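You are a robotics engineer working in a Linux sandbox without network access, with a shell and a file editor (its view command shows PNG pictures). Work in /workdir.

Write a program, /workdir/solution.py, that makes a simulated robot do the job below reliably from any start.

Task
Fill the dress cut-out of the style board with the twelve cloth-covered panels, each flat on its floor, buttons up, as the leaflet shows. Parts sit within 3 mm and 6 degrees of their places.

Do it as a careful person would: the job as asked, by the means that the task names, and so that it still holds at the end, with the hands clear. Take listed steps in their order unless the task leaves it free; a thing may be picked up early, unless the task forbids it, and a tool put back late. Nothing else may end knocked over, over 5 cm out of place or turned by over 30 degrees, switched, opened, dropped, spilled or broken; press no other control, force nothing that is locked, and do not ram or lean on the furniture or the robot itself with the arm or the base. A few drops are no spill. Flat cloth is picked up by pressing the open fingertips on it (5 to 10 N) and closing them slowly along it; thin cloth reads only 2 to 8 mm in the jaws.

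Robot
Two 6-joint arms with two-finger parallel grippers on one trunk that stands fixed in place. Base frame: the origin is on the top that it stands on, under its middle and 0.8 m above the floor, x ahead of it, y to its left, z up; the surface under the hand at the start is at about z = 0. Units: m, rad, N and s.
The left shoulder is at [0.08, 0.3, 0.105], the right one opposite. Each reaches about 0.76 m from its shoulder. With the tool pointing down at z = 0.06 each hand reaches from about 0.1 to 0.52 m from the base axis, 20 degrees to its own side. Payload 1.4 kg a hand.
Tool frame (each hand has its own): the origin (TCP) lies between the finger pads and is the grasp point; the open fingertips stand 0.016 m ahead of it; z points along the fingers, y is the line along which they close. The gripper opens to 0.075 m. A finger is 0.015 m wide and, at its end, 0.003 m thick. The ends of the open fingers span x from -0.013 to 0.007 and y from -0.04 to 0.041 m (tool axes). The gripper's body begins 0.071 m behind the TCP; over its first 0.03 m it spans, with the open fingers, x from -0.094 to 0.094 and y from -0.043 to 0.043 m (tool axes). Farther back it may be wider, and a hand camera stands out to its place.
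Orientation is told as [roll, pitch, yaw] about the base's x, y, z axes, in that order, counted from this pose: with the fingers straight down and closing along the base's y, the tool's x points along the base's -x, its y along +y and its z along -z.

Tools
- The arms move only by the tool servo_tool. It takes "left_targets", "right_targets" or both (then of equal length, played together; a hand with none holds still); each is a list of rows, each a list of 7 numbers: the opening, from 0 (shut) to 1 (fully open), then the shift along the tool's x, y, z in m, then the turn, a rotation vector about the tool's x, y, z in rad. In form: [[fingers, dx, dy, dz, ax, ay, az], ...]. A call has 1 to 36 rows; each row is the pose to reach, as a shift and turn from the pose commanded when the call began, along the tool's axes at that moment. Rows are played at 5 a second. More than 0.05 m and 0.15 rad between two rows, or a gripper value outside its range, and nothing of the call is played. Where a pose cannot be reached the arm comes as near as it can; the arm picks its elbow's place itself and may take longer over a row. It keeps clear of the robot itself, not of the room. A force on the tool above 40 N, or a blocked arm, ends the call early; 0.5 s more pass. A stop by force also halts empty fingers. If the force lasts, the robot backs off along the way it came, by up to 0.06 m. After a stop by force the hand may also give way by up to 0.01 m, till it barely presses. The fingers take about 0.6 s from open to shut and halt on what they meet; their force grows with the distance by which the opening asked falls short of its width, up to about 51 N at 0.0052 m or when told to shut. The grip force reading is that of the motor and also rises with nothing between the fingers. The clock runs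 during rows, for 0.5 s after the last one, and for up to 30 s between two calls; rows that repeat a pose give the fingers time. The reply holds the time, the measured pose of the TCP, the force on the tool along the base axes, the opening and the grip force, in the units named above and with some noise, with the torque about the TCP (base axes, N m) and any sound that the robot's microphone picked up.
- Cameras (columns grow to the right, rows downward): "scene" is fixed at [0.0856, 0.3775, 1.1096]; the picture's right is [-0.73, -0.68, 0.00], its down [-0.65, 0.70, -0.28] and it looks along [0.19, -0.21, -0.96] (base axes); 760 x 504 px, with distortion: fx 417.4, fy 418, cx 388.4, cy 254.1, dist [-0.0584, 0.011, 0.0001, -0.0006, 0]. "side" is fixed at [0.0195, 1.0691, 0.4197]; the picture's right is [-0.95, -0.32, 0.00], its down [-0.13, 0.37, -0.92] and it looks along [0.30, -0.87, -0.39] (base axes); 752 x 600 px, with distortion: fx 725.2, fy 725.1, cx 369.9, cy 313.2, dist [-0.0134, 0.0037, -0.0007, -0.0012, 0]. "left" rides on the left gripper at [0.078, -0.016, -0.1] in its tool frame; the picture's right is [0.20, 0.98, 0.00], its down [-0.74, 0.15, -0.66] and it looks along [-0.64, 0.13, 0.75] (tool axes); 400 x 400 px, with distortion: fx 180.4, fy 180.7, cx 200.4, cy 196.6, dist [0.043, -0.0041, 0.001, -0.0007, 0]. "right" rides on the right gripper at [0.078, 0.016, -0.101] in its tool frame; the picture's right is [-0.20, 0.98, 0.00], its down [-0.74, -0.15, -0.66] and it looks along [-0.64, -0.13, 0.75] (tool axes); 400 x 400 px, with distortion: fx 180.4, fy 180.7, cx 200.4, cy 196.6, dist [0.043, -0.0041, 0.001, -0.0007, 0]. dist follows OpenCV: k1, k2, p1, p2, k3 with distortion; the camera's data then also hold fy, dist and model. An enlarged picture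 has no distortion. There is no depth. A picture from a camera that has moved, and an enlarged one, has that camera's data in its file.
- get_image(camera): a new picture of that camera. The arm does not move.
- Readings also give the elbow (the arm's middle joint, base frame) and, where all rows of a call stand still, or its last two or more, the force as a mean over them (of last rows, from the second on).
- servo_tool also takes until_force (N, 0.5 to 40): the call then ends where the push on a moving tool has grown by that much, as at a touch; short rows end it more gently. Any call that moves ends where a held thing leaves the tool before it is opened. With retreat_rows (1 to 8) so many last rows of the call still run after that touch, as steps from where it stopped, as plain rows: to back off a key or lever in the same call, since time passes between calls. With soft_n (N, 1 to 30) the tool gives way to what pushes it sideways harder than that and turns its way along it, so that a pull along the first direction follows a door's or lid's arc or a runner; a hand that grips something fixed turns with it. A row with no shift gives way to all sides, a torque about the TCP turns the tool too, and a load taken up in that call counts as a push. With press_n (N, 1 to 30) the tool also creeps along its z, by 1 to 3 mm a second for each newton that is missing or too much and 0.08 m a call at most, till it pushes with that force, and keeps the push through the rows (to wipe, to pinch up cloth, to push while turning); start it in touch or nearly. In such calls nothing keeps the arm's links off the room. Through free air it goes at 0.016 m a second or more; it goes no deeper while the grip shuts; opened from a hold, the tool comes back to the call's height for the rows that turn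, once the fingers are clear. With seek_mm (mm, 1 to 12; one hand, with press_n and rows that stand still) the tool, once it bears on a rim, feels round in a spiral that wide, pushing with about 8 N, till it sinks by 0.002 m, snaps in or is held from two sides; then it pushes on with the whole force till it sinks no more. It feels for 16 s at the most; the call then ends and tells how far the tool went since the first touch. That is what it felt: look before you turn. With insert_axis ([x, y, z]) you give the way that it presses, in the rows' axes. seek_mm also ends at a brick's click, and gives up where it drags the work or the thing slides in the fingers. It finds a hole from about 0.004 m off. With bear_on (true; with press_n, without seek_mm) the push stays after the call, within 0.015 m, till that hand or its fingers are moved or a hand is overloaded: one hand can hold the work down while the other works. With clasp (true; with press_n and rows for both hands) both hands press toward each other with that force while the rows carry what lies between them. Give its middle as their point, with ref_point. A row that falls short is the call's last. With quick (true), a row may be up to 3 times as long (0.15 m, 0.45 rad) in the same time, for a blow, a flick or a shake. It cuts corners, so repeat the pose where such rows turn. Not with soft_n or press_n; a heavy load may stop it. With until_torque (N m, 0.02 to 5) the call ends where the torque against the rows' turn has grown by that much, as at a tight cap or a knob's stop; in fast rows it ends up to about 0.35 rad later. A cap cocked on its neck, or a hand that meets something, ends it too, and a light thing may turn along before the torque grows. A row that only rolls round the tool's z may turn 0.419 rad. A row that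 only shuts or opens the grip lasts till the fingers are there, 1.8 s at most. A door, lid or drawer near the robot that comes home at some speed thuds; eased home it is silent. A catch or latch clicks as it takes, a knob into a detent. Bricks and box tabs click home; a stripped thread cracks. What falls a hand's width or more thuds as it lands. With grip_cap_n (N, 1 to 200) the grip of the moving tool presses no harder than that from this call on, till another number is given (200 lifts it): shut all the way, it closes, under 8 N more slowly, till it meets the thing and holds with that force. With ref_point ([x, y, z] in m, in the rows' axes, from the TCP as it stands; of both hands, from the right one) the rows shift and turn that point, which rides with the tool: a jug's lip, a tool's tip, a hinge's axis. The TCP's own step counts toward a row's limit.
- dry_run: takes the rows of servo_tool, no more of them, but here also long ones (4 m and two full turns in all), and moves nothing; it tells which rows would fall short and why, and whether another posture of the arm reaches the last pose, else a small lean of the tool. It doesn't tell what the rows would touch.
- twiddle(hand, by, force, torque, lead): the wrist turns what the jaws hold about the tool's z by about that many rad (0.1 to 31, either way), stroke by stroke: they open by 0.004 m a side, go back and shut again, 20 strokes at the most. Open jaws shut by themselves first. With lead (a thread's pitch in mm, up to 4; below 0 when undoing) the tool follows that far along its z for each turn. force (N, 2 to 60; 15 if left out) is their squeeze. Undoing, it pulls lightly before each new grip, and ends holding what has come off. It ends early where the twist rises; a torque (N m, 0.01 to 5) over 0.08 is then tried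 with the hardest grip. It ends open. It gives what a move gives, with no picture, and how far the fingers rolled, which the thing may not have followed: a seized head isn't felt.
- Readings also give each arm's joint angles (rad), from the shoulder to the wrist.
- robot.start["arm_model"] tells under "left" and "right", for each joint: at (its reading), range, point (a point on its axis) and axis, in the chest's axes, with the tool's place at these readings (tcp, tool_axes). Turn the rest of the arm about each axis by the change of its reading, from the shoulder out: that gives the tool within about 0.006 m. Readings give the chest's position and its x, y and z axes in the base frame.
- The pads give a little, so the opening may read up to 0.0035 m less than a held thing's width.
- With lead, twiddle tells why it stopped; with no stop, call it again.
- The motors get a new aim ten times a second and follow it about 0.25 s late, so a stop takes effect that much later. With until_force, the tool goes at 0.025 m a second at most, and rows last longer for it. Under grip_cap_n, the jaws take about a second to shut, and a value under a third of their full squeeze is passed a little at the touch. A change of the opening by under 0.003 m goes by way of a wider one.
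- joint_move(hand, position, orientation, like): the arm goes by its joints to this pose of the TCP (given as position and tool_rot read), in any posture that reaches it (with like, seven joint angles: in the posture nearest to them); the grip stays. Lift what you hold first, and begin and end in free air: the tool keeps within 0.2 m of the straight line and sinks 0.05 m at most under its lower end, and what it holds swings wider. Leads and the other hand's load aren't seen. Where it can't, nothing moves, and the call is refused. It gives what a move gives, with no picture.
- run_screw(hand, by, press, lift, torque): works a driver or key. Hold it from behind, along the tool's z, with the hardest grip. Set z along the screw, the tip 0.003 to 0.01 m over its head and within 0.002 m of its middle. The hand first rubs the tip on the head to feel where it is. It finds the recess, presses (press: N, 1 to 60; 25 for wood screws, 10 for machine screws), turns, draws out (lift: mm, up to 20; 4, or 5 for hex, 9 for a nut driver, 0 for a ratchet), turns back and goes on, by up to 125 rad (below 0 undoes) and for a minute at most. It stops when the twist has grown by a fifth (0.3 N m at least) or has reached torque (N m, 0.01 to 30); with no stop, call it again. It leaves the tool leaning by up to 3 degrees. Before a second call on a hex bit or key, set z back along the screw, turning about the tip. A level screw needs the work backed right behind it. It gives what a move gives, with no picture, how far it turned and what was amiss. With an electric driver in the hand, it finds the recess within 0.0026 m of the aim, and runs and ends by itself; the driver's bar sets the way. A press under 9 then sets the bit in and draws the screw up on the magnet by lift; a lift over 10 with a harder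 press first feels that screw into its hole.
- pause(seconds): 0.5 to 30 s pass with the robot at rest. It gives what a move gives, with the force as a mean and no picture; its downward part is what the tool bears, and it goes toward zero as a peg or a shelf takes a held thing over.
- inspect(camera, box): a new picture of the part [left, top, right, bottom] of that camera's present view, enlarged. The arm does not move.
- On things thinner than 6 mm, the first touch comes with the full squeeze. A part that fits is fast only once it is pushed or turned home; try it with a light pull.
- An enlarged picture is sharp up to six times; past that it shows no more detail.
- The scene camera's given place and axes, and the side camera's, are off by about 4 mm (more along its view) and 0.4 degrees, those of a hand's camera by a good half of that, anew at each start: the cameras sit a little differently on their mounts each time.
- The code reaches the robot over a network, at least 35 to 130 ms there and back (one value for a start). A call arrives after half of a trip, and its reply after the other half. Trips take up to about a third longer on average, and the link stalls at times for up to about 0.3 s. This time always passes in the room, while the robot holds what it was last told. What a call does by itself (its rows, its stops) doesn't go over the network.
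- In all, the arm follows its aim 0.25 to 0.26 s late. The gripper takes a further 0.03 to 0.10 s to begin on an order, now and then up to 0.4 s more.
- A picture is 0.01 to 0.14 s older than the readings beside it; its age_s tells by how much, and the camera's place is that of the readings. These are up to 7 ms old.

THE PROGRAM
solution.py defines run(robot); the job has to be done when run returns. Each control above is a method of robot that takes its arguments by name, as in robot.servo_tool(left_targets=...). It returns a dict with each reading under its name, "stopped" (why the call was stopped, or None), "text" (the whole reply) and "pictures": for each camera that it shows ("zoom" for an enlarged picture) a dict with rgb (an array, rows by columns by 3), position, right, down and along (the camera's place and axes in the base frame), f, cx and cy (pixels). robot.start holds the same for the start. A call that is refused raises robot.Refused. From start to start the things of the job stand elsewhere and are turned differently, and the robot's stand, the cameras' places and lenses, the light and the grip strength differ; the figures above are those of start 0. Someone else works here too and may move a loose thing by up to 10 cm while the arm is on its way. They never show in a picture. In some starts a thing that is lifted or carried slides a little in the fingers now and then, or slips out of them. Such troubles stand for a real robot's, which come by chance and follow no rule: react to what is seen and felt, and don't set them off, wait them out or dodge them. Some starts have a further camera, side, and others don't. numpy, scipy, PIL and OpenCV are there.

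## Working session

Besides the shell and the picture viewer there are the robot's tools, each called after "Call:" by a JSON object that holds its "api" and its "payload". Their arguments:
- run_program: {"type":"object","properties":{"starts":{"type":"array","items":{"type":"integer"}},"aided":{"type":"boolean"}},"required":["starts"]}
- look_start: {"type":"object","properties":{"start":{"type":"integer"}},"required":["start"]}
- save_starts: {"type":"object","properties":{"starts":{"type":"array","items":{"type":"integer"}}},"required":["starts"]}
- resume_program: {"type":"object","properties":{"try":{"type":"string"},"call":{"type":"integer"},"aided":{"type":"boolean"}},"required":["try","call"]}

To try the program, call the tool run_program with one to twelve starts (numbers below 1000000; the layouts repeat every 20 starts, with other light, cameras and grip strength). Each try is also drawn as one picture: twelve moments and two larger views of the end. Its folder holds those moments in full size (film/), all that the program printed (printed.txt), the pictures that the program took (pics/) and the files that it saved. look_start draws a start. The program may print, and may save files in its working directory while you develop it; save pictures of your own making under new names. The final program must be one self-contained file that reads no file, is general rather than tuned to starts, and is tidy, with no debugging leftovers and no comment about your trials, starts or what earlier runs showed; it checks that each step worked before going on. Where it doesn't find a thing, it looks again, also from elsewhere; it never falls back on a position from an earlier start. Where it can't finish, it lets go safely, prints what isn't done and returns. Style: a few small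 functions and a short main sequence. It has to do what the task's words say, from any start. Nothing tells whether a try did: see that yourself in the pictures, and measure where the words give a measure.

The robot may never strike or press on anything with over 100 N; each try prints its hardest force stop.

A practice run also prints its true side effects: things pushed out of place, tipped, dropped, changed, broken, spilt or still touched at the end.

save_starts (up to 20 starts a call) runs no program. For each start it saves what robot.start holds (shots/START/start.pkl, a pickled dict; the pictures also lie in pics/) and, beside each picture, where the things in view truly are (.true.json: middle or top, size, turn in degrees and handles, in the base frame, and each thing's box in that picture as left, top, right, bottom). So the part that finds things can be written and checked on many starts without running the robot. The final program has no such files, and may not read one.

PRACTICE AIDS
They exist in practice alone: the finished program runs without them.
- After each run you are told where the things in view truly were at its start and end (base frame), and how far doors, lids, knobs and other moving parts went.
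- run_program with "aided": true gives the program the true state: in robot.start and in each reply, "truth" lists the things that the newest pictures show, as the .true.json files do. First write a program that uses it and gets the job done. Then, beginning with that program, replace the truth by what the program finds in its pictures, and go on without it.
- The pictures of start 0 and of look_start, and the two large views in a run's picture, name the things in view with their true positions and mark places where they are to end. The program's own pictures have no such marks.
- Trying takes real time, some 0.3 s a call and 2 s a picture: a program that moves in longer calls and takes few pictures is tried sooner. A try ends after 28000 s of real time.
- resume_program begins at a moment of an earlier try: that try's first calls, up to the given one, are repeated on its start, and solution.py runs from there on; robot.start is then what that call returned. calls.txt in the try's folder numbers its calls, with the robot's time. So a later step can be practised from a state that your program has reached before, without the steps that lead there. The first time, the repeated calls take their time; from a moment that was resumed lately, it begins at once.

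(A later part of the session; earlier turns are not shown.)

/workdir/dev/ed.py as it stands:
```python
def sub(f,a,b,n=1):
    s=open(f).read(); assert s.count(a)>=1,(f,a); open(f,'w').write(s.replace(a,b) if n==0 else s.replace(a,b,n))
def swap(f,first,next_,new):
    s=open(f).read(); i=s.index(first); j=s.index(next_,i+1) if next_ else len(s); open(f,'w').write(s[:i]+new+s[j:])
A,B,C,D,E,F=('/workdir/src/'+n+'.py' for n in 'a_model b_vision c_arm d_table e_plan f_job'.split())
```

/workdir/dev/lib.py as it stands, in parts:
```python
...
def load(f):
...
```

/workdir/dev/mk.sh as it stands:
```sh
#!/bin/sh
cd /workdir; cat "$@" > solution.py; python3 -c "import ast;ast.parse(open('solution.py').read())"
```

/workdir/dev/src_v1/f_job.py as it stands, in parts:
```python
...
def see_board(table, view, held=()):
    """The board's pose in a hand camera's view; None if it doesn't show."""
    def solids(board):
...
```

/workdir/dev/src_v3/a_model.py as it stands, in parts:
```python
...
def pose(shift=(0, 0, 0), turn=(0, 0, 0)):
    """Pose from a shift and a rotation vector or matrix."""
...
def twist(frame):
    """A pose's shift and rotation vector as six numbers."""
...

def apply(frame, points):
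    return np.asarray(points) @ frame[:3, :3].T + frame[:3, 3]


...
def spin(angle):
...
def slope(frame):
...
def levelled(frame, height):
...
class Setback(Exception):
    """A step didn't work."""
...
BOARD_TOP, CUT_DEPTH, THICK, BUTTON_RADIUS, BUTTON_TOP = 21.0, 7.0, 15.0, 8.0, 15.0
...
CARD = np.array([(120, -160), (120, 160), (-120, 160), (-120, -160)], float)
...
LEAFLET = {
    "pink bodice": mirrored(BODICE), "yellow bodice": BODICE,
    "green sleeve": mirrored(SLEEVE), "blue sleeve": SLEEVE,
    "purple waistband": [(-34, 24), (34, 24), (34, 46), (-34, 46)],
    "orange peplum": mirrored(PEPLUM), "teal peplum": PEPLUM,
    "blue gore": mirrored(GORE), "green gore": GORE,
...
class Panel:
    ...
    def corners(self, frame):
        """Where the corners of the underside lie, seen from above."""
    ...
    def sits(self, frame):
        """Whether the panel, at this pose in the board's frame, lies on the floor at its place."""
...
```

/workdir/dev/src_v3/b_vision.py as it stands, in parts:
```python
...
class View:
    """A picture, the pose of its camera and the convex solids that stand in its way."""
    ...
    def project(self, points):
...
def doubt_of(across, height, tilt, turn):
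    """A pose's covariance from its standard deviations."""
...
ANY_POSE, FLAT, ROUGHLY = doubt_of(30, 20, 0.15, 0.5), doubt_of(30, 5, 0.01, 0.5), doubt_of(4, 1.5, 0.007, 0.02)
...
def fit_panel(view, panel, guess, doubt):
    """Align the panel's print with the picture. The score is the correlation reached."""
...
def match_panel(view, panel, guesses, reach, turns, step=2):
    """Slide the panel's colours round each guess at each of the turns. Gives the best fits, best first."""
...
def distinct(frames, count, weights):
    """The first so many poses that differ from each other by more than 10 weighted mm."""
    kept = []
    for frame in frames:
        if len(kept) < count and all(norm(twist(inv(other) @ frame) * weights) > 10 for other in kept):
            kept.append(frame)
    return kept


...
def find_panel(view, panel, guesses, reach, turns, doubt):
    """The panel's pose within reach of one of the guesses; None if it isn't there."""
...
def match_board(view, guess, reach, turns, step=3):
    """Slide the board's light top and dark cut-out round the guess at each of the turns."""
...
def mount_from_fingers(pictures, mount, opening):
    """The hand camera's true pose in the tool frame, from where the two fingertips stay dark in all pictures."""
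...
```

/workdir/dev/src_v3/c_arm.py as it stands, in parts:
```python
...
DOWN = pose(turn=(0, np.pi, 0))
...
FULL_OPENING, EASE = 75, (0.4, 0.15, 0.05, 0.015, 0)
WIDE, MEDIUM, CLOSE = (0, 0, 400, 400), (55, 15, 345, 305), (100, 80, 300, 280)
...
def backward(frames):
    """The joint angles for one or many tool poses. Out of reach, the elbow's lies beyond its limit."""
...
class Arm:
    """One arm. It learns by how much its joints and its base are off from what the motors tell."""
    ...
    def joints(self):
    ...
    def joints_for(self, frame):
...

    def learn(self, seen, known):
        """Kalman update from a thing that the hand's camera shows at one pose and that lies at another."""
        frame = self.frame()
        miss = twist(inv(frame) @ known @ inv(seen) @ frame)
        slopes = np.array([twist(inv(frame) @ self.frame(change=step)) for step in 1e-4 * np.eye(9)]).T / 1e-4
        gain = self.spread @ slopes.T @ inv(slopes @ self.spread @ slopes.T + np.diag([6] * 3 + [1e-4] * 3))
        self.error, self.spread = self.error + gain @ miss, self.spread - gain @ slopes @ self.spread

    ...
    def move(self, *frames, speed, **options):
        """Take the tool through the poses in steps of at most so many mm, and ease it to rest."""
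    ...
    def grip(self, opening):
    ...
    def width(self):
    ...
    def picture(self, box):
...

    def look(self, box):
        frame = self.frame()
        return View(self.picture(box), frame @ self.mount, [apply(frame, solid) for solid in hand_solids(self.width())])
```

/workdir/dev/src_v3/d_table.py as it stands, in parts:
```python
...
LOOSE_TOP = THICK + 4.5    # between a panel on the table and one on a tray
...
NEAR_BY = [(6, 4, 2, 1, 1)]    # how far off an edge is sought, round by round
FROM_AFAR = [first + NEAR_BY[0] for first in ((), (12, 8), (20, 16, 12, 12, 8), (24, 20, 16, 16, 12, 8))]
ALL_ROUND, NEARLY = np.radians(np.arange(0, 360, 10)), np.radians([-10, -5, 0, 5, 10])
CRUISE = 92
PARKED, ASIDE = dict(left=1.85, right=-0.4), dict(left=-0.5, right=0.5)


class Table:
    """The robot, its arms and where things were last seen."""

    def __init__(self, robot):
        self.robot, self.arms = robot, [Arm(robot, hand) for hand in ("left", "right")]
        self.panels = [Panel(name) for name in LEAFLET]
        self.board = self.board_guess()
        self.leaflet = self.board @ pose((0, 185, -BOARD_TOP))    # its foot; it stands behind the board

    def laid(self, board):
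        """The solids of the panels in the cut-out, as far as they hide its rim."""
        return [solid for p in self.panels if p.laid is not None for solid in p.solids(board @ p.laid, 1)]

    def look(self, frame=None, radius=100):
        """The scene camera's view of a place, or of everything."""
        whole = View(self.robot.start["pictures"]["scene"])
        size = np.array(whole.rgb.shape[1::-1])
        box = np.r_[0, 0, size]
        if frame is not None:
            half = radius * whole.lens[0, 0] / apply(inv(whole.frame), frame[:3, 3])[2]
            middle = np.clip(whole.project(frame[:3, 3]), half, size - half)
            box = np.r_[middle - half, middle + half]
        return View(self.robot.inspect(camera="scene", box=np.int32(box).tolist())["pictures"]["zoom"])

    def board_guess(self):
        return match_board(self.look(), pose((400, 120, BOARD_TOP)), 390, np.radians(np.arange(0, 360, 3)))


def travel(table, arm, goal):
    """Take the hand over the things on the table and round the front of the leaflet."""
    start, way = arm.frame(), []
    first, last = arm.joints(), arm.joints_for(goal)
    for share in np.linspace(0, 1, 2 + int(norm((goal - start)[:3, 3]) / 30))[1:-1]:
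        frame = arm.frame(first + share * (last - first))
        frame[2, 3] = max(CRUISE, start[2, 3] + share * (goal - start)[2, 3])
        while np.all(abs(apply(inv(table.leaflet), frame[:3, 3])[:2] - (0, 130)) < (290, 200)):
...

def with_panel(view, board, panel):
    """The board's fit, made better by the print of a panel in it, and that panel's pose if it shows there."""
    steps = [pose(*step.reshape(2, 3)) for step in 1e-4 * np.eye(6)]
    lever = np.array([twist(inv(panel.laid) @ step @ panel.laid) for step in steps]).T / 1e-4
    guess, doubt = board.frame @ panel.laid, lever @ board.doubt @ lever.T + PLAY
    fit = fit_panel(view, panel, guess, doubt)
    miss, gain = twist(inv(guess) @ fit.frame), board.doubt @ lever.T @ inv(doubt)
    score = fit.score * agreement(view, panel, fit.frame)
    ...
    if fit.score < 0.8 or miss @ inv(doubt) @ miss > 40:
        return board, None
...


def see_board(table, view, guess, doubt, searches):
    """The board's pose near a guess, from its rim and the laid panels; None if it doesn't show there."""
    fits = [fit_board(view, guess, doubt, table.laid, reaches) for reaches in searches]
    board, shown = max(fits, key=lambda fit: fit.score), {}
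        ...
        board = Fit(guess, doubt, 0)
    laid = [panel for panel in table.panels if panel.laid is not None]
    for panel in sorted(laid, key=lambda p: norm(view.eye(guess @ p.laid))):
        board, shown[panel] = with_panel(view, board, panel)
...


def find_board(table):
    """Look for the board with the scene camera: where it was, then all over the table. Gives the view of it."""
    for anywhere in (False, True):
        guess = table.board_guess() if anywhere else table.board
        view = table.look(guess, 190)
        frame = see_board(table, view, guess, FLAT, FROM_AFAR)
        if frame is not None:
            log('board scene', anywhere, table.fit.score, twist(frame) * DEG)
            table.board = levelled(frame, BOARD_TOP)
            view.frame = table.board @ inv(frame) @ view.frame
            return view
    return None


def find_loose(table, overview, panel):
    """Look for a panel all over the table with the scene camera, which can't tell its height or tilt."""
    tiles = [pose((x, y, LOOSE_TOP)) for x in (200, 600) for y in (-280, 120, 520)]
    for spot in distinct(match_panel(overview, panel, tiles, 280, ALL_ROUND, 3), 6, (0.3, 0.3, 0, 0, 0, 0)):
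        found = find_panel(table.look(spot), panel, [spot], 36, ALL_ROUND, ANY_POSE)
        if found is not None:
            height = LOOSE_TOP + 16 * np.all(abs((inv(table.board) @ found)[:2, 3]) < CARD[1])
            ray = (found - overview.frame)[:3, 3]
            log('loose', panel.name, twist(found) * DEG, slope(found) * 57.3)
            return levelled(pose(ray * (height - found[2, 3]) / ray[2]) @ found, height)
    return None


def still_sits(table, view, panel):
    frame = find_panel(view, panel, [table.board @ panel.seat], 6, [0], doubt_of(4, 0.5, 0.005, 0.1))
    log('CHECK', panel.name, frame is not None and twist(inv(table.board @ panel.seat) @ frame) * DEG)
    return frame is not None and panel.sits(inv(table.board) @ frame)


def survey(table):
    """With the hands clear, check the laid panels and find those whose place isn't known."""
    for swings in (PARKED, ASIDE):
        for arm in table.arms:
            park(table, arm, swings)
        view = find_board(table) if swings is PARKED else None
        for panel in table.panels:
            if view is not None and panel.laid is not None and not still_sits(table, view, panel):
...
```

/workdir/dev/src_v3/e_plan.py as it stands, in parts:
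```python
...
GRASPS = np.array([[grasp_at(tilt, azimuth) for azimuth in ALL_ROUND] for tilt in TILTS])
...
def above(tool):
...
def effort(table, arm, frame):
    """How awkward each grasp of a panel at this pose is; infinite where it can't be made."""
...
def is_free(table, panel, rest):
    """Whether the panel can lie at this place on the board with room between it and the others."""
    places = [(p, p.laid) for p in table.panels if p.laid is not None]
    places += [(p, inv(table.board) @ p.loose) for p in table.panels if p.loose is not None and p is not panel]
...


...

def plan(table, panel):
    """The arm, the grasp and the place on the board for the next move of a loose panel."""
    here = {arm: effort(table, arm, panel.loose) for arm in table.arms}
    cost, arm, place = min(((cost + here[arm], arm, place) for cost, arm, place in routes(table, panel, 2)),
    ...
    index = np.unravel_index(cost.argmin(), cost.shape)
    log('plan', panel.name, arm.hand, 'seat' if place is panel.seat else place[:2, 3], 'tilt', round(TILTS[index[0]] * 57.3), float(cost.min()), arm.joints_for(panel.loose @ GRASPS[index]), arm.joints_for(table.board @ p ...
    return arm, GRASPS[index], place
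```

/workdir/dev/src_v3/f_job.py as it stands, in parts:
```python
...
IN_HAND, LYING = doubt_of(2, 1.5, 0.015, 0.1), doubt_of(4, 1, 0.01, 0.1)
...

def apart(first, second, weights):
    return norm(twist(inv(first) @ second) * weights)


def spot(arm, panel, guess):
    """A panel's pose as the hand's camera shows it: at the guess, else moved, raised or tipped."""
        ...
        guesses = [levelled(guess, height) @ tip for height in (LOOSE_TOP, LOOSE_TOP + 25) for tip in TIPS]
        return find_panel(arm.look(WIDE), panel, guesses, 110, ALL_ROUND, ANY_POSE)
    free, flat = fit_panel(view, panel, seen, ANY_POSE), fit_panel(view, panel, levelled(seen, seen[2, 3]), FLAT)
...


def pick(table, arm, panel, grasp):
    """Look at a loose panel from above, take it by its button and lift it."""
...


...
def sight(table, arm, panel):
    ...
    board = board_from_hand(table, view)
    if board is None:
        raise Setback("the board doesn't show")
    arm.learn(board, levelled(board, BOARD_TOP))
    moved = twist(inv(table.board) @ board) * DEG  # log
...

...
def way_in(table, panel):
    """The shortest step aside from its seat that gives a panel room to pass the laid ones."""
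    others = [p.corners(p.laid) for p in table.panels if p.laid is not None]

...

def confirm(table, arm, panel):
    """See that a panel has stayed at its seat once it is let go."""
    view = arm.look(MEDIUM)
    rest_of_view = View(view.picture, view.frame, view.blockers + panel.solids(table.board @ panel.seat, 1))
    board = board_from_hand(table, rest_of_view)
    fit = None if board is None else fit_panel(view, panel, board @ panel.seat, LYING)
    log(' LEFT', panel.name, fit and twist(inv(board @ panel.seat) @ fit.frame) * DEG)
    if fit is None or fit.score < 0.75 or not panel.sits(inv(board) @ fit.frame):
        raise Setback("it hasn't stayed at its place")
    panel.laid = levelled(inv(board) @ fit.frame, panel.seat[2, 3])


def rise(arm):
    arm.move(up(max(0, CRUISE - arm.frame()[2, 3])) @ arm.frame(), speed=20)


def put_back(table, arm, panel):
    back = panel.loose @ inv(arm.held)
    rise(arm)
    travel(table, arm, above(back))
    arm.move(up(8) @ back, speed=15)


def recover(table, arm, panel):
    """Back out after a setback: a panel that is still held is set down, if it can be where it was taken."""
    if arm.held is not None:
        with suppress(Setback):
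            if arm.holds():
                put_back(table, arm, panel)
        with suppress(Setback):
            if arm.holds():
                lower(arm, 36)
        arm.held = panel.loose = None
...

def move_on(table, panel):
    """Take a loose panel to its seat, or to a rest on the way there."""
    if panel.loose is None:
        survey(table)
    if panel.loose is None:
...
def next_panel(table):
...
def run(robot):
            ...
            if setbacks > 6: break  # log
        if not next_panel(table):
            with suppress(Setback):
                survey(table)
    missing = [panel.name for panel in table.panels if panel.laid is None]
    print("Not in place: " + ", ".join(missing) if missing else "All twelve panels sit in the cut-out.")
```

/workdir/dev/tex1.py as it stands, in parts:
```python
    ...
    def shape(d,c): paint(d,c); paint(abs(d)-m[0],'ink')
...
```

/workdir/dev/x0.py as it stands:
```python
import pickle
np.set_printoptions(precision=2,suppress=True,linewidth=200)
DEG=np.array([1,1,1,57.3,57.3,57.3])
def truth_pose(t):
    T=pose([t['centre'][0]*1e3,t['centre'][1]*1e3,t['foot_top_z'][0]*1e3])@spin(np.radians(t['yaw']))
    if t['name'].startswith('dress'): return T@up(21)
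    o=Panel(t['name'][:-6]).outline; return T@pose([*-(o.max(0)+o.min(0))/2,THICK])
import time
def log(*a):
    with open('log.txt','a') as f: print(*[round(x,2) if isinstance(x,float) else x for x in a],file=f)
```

```bash
cd /workdir; python3 -c "
import cv2,json
for f in ('000_scene','001_zoom'): print(cv2.imread(f'runs/020_start179/pics/{f}.png').shape,json.load(open(f'runs/020_start179/pics/{f}.json')))"; cd dev; cat > /tmp/e.py <<'EOF'
from ed import *
sub(F,'''def apart(first, second, weights):
    return norm(twist(inv(first) @ second) * weights)


''','')
sub(A,"def apply(frame, points):",'''def apart(first, second, weights):
    return norm(twist(inv(first) @ second) * weights)


def apply(frame, points):''')
sub(B,"all(norm(twist(inv(other) @ frame) * weights) > 10 for other in kept)","all(apart(other, frame, weights) > 10 for other in kept)")
sub(C,"    def look(self, box):","    def look(self, box=WIDE):")
swap(D,"ALL_ROUND, NEARLY =","def with_panel",'''ALL_ROUND, NEARLY = np.radians(np.arange(0, 360, 10)), np.radians([-10, -5, 0, 5, 10])
CRUISE, NEAREST = 92, 240    # the hand's least height on its way, and how near to its base it dodges
PARKED, SWEEPS = dict(left=1.85, right=-0.4), dict(left=(1.2, 0.6, 0.2, -0.4, -1.0), right=(-0.2, 0.25, 0.7, 1.15))
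BEHIND = pose((0, 185, -BOARD_TOP))    # the leaflet's foot, from the board as it lay at first


class SceneCamera:
    def __init__(self, robot):
        self.robot, self.first = robot, View(robot.start["pictures"]["scene"])

    def look(self, box=None):
        box = box or [0, 0, *self.first.rgb.shape[1::-1]]
        return View(self.robot.inspect(camera="scene", box=box)["pictures"]["zoom"])


def close_up(camera, overview, frame, radius):
    """The camera's enlarged view of a place in its overview."""
    size, depth = np.array(overview.rgb.shape[1::-1]), (inv(overview.frame) @ frame)[2, 3]
    half = min(radius * overview.lens[0, 0] / max(depth, 1), size.min() / 2)
    middle = np.clip(overview.project(frame[:3, 3]), half, size - half)
    return camera.look(np.int32(np.r_[middle - half, middle + half]).tolist())


def board_anywhere(view):
    return match_board(view, pose((400, 120, BOARD_TOP)), 390, np.radians(np.arange(0, 360, 3)))


def board_near(view, guess):
    return match_board(view, guess, 120, np.radians(np.arange(-30, 31, 3)))


class Table:
    """The robot's arms and cameras, and where things were last seen."""

    def __init__(self, robot):
        self.scene, self.arms = SceneCamera(robot), [Arm(robot, hand) for hand in ("right", "left")]
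        self.panels = [Panel(name) for name in LEAFLET]
        self.board, self.board_found = board_anywhere(self.scene.first), False
        self.leaflet = self.board @ BEHIND

    def laid(self):
        return [panel for panel in self.panels if panel.laid is not None]

    def covers(self, board):
        """The solids of the laid panels, as far as they hide the rim of the cut-out."""
        return [solid for panel in self.laid() for solid in panel.solids(board @ panel.laid, 1)]


def travel(table, arm, goal):
    """Take the hand over the things on the table and round the front of the leaflet."""
    start, way = arm.frame(), []
    first, last = arm.joints(), arm.joints_for(goal)
    for share in np.linspace(0, 1, 2 + int(norm((goal - start)[:3, 3]) / 30))[1:-1]:
        frame = arm.frame(first + share * (last - first))
        frame[2, 3] = max(CRUISE, start[2, 3] + share * (goal - start)[2, 3])
        while (np.all(abs((inv(table.leaflet) @ frame)[:2, 3] - (0, 130)) < (290, 200))
               and norm(frame[:2, 3] - arm.base[:2]) > NEAREST):
            frame[:2, 3] += 0.02 * (arm.base[:2] - frame[:2, 3])
        way.append(frame)
    arm.move(*way, goal, speed=48)


def park(table, but=None):
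    """Take the arms off to their sides."""
    for arm in table.arms:
        goal = arm.stance(PARKED[arm.hand], 270, 120)
        if arm is not but and norm((goal - arm.frame())[:3, 3]) > 50:
            travel(table, arm, goal)


def viewpoints(table):
    """Cameras to search with: the fixed one, then each hand's as it goes over its side of the table."""
    park(table)
    yield table.scene
    for out, height, order in ((390, 165, 1), (230, 125, -1)):
        for arm in table.arms[::order]:
            park(table, but=arm)
            arm.opening = FULL_OPENING
            for swing in SWEEPS[arm.hand][::order]:
                travel(table, arm, arm.stance(swing, out, height))
                yield arm


''')
sub(C,"    def learn(self, seen, known):",'''    def stance(self, swing, out, height, roll=0):
        """A pose that is easy to take: so far out in this direction, with the fingers down and a little ahead."""
        tool = spin(swing) @ pose((out, 0, height - self.base[2]), (0, -(out / 830) ** 2, 0)) @ DOWN
        return self.frame(backward(tool) + (0, 0, 0, 0, 0, roll))

    def learn(self, seen, known):''')
sub(D,"table.laid, reaches)","table.covers, reaches)")
sub(D,"    laid = [panel for panel in table.panels if panel.laid is not None]\n    for panel in sorted(laid, key","    for panel in sorted(table.laid(), key")
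swap(D,"def find_board",None,'''def find_board(table):
    """Look for the board where it was, then all over the table, from one viewpoint after another."""
    for camera in viewpoints(table):
        overview = camera.look()
        for guess in (table.board, board_anywhere(overview)):
            frame = see_board(table, close_up(camera, overview, guess, 190), guess, ANY_POSE, FROM_AFAR)
            if frame is not None:
                log('board scene', camera is table.scene, table.fit.score, twist(frame) * DEG)
                table.board, table.board_found = levelled(frame, BOARD_TOP), True
                table.leaflet = board_near(table.scene.first, table.board) @ BEHIND
                return
    raise Setback("the board can't be found")


def find_loose(table, camera, overview, panel):
    """Look for a panel all over the table; from so far its height and tilt can't be told."""
    tiles = [pose((x, y, LOOSE_TOP)) for x in (200, 600) for y in (-280, 120, 520)]
    for spot in distinct(match_panel(overview, panel, tiles, 280, ALL_ROUND, 3), 6, (0.3, 0.3, 0, 0, 0, 0)):
        found = find_panel(close_up(camera, overview, spot, 100), panel, [spot], 36, ALL_ROUND, ANY_POSE)
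        if found is not None:
            height = LOOSE_TOP + 16 * np.all(abs((inv(table.board) @ found)[:2, 3]) < CARD[1])
            ray = (found - overview.frame)[:3, 3]
            log('loose', panel.name, twist(found) * DEG, slope(found) * 57.3)
            return levelled(pose(ray * (height - found[2, 3]) / ray[2]) @ found, height)
    return None


def find_panels(table, wanted):
    """Look for the panels whose place isn't known, till the wanted one shows."""
    for camera in viewpoints(table):
        overview = camera.look()
        for panel in table.panels:
            if panel.laid is None and panel.loose is None:
                panel.loose = find_loose(table, camera, overview, panel)
        if wanted.loose is not None:
            return
    raise Setback("it can't be found")


def board_from_hand(table, view, doubt=ROUGHLY, searches=NEAR_BY):
    """The board's pose in a hand camera's view, even if it has been moved."""
    board = see_board(table, view, table.board, doubt, searches)
    if board is None:
        board = see_board(table, view, board_near(view, table.board), FLAT + doubt, FROM_AFAR)
    table.board_found = board is not None
    if board is None:
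        raise Setback("the board doesn't show")
    return board


def calibrate(table, arm):
    """Learn the camera's place from the fingertips, and the arm's error from the board as two cameras see it."""
    park(table, but=arm)
    arm.grip(FULL_OPENING)
    fingers, looks = [arm.picture(CLOSE)], 0
    for x, y, roll in ((0, -60, 0), (50, 10, -0.6), (-50, 10, 0.6), (0, -100, 0.3), (60, -30, 0)):
        way = apply(table.board, (x, y, 0))[:2] - arm.base[:2]
        travel(table, arm, arm.stance(np.arctan2(way[1], way[0]), np.clip(norm(way) - 20, 280, 480), 135, roll))
        fingers.append(arm.picture(CLOSE))
        with suppress(Setback):
            seen = board_from_hand(table, arm.look(), ANY_POSE, FROM_AFAR)
            log('calib', twist(inv(table.board) @ seen) * DEG)
            arm.learn(seen, table.board)
            log('error', arm.error * ([57.3] * 6 + [1] * 3))
            looks += 1
        if looks == 3:
            break
    arm.mount, arm.calibrated = mount_from_fingers(fingers, arm.mount, arm.width()), True
''')
sub(E,"places = [(p, p.laid) for p in table.panels if p.laid is not None]","places = [(p, p.laid) for p in table.laid()]")
sub(F,"others = [p.corners(p.laid) for p in table.panels if p.laid is not None]","others = [p.corners(p.laid) for p in table.laid()]")
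sub(F,'''    if board is None:
        raise Setback("the board doesn't show")
''','')
sub(F,"arm.look(WIDE)","arm.look()")
swap(F,"def confirm","def rise",'''def confirm(table, arm, panel):
    """See from the hand above it that a panel sits at its place."""
    view, panel.laid, panel.loose = arm.look(MEDIUM), None, None
    rest_of_view = View(view.picture, view.frame, view.blockers + panel.solids(table.board @ panel.seat, 1))
    board = board_from_hand(table, rest_of_view)
    frame, _, score = fit_panel(view, panel, board @ panel.seat, LYING)
    log(' LEFT', panel.name, twist(inv(board @ panel.seat) @ frame) * DEG)
    if score < 0.75 or not panel.sits(inv(board) @ frame):
        raise Setback(f"the {panel.name} hasn't stayed at its place")
    panel.laid = levelled(inv(board) @ frame, panel.seat[2, 3])


def still_sits(view, board, panel):
    frame = find_panel(view, panel, [board @ panel.seat], 6, [0], doubt_of(4, 0.5, 0.005, 0.1))
    log('CHECK', panel.name, frame is not None and twist(inv(board @ panel.seat) @ frame) * DEG)
    return frame is not None and panel.sits(inv(board) @ frame)


def check_all(table):
    """With the hands clear, see that the laid panels still sit; a hand takes a closer look where in doubt."""
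    park(table)
    view = close_up(table.scene, table.scene.first, table.board, 190)
    board = see_board(table, view, table.board, FLAT, FROM_AFAR)
    for panel in table.laid():
        if board is None or not still_sits(view, board, panel):
            arm, grasp, _ = plan(table, panel, table.board @ panel.seat)
            park(table, but=arm)
            travel(table, arm, above(table.board @ panel.seat @ grasp))
            confirm(table, arm, panel)


''')
sub(E,'''def plan(table, panel):
    """The arm, the grasp and the place on the board for the next move of a loose panel."""
    here = {arm: effort(table, arm, panel.loose) for arm in table.arms}''','''def plan(table, panel, frame):
    """The arm, the grasp and the place on the board for the next move of a panel that lies at this pose."""
    here = {arm: effort(table, arm, frame) for arm in table.arms}''')
sub(E,"arm.joints_for(panel.loose @ GRASPS[index])","arm.joints_for(frame @ GRASPS[index])")
swap(F,"    if panel.loose is None:\n        survey","    pick(table, arm",'''    if not table.board_found:
        find_board(table)
    for arm in table.arms:
        if not arm.calibrated:
            calibrate(table, arm)
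    if panel.loose is None:
        find_panels(table, panel)
    arm, grasp, place = plan(table, panel, panel.loose)
    park(table, but=arm)
''')
sub(F,"            move_on(table, panel)\n","            move_on(table, panel)\n            if not next_panel(table):\n                check_all(table)\n")
sub(F,"""        if not next_panel(table):
            with suppress(Setback):
                survey(table)
""","""    with suppress(Setback):
        park(table)
""")
EOF
python3 - < /tmp/e.py; cd ..; dev/mk.sh src/*.py dev/x0.py; sed -n '/^def move_on/,$p' src/f_job.py; grep -n "make_way\|survey\|table.look\|ASIDE\|table.robot" src/*.py
```

```text
(504, 760, 3) {'position': [0.8227, 0.6336, 0.8005], 'right': [-0.7776, 0.6288, 0.0], 'down': [0.4631, 0.5727, -0.6764], 'along': [-0.4253, -0.526, -0.7365], 'f': 535.7, 'cx': 388.4, 'cy': 254.1, 'fy': 536.6, 'dist': [-0.0584, 0.011, 0.0001, -0.0006, 0], 'model': 'radial', 'age_s': 0.075}
(505, 760, 3) {'position': [0.8227, 0.6336, 0.8005], 'right': [-0.7776, 0.6288, 0.0], 'down': [0.4631, 0.5727, -0.6764], 'along': [-0.4253, -0.526, -0.7365], 'f': 514.8, 'cx': 388.0, 'cy': 254.4, 'age_s': 0.072}
def move_on(table, panel):
    """Take a loose panel to its seat, or to a rest on the way there."""
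    if not table.board_found:
        find_board(table)
    for arm in table.arms:
        if not arm.calibrated:
            calibrate(table, arm)
    if panel.loose is None:
        find_panels(table, panel)
    arm, grasp, place = plan(table, panel, panel.loose)
    park(table, but=arm)
    pick(table, arm, panel, grasp)
    travel(table, arm, above(table.board @ place @ grasp))
    if place is panel.seat:
        insert(table, arm, panel)
        release(arm, panel, None)
        confirm(table, arm, panel)
    else:
        rest_at(table, arm, panel, place)
        release(arm, panel, table.board @ place)


def next_panel(table):
    return next((panel for panel in table.panels if panel.laid is None and panel.attempts < 8), None)


def run(robot):
    table = Table(robot)
    setbacks = 0  # log
    while panel := next_panel(table):
        panel.attempts += 1
        try:
            move_on(table, panel)
            if not next_panel(table):
                check_all(table)
        except Setback as setback:
            print(f"{panel.name}: {setback}")
            log('SETBACK', panel.name, setback)
            for arm in table.arms:
                recover(table, arm, panel)
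            setbacks += 1  # log
            if setbacks > 6: break  # log
    with suppress(Setback):
        park(table)
    missing = [panel.name for panel in table.panels if panel.laid is None]
    print("Not in place: " + ", ".join(missing) if missing else "All twelve panels sit in the cut-out.")
```

```bash
cd /workdir; ls; ls src dev runs | head -100; wc -l src/*.py solution.py
```

```text
dev
pics
runs
shots
solution.py
src
start0
tab.py
dev:
al1.pkl
al2.pkl
board0.py
board1.py
e2.py
e3.py
ed.py
edg.pkl
kin.py
lib.py
mk.sh
obs.pkl
rect0.py
s.py
src_v1
src_v3
t1.py
t10.py
t11.py
t12.py
t13.py
t14.py
t15.py
t16.py
t17.py
t18.py
t19.py
t2.py
t20.py
t21.py
t22.py
t23.py
t24.py
t3.py
t4.py
t5.py
t6.py
t7.py
t8.py
t9.py
tex0.py
tex1.py
tex2.py
tex3.py
tex4.py
tex5.py
v1.py
v2.py
v3.py
v4.py
v5.py
v6.py
x0.py
x1.py
x2.py
x3.py
x4.py
x5.py
x6.py

runs:
002_start1
003_start9
004_start15
004_start18
004_start9
005_start0
006_start15
006_start18
006_start2
006_start4
007_start3
008_start3
009_start1
009_start18
010_start18
011_start0
011_start15
011_start16
011_start2
011_start3
011_start9
012_start0
013_start0
014_start100
014_start103
014_start109
014_start118
015_start109
015_start118
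016_start120
016_start123
016_start129
016_start138
017_start141
017_start142
017_start144
017_start147
017_start149
   190 src/a_model.py
   261 src/b_vision.py
   120 src/c_arm.py
   189 src/d_table.py
    79 src/e_plan.py
   259 src/f_job.py
  1108 solution.py
  2206 total
```

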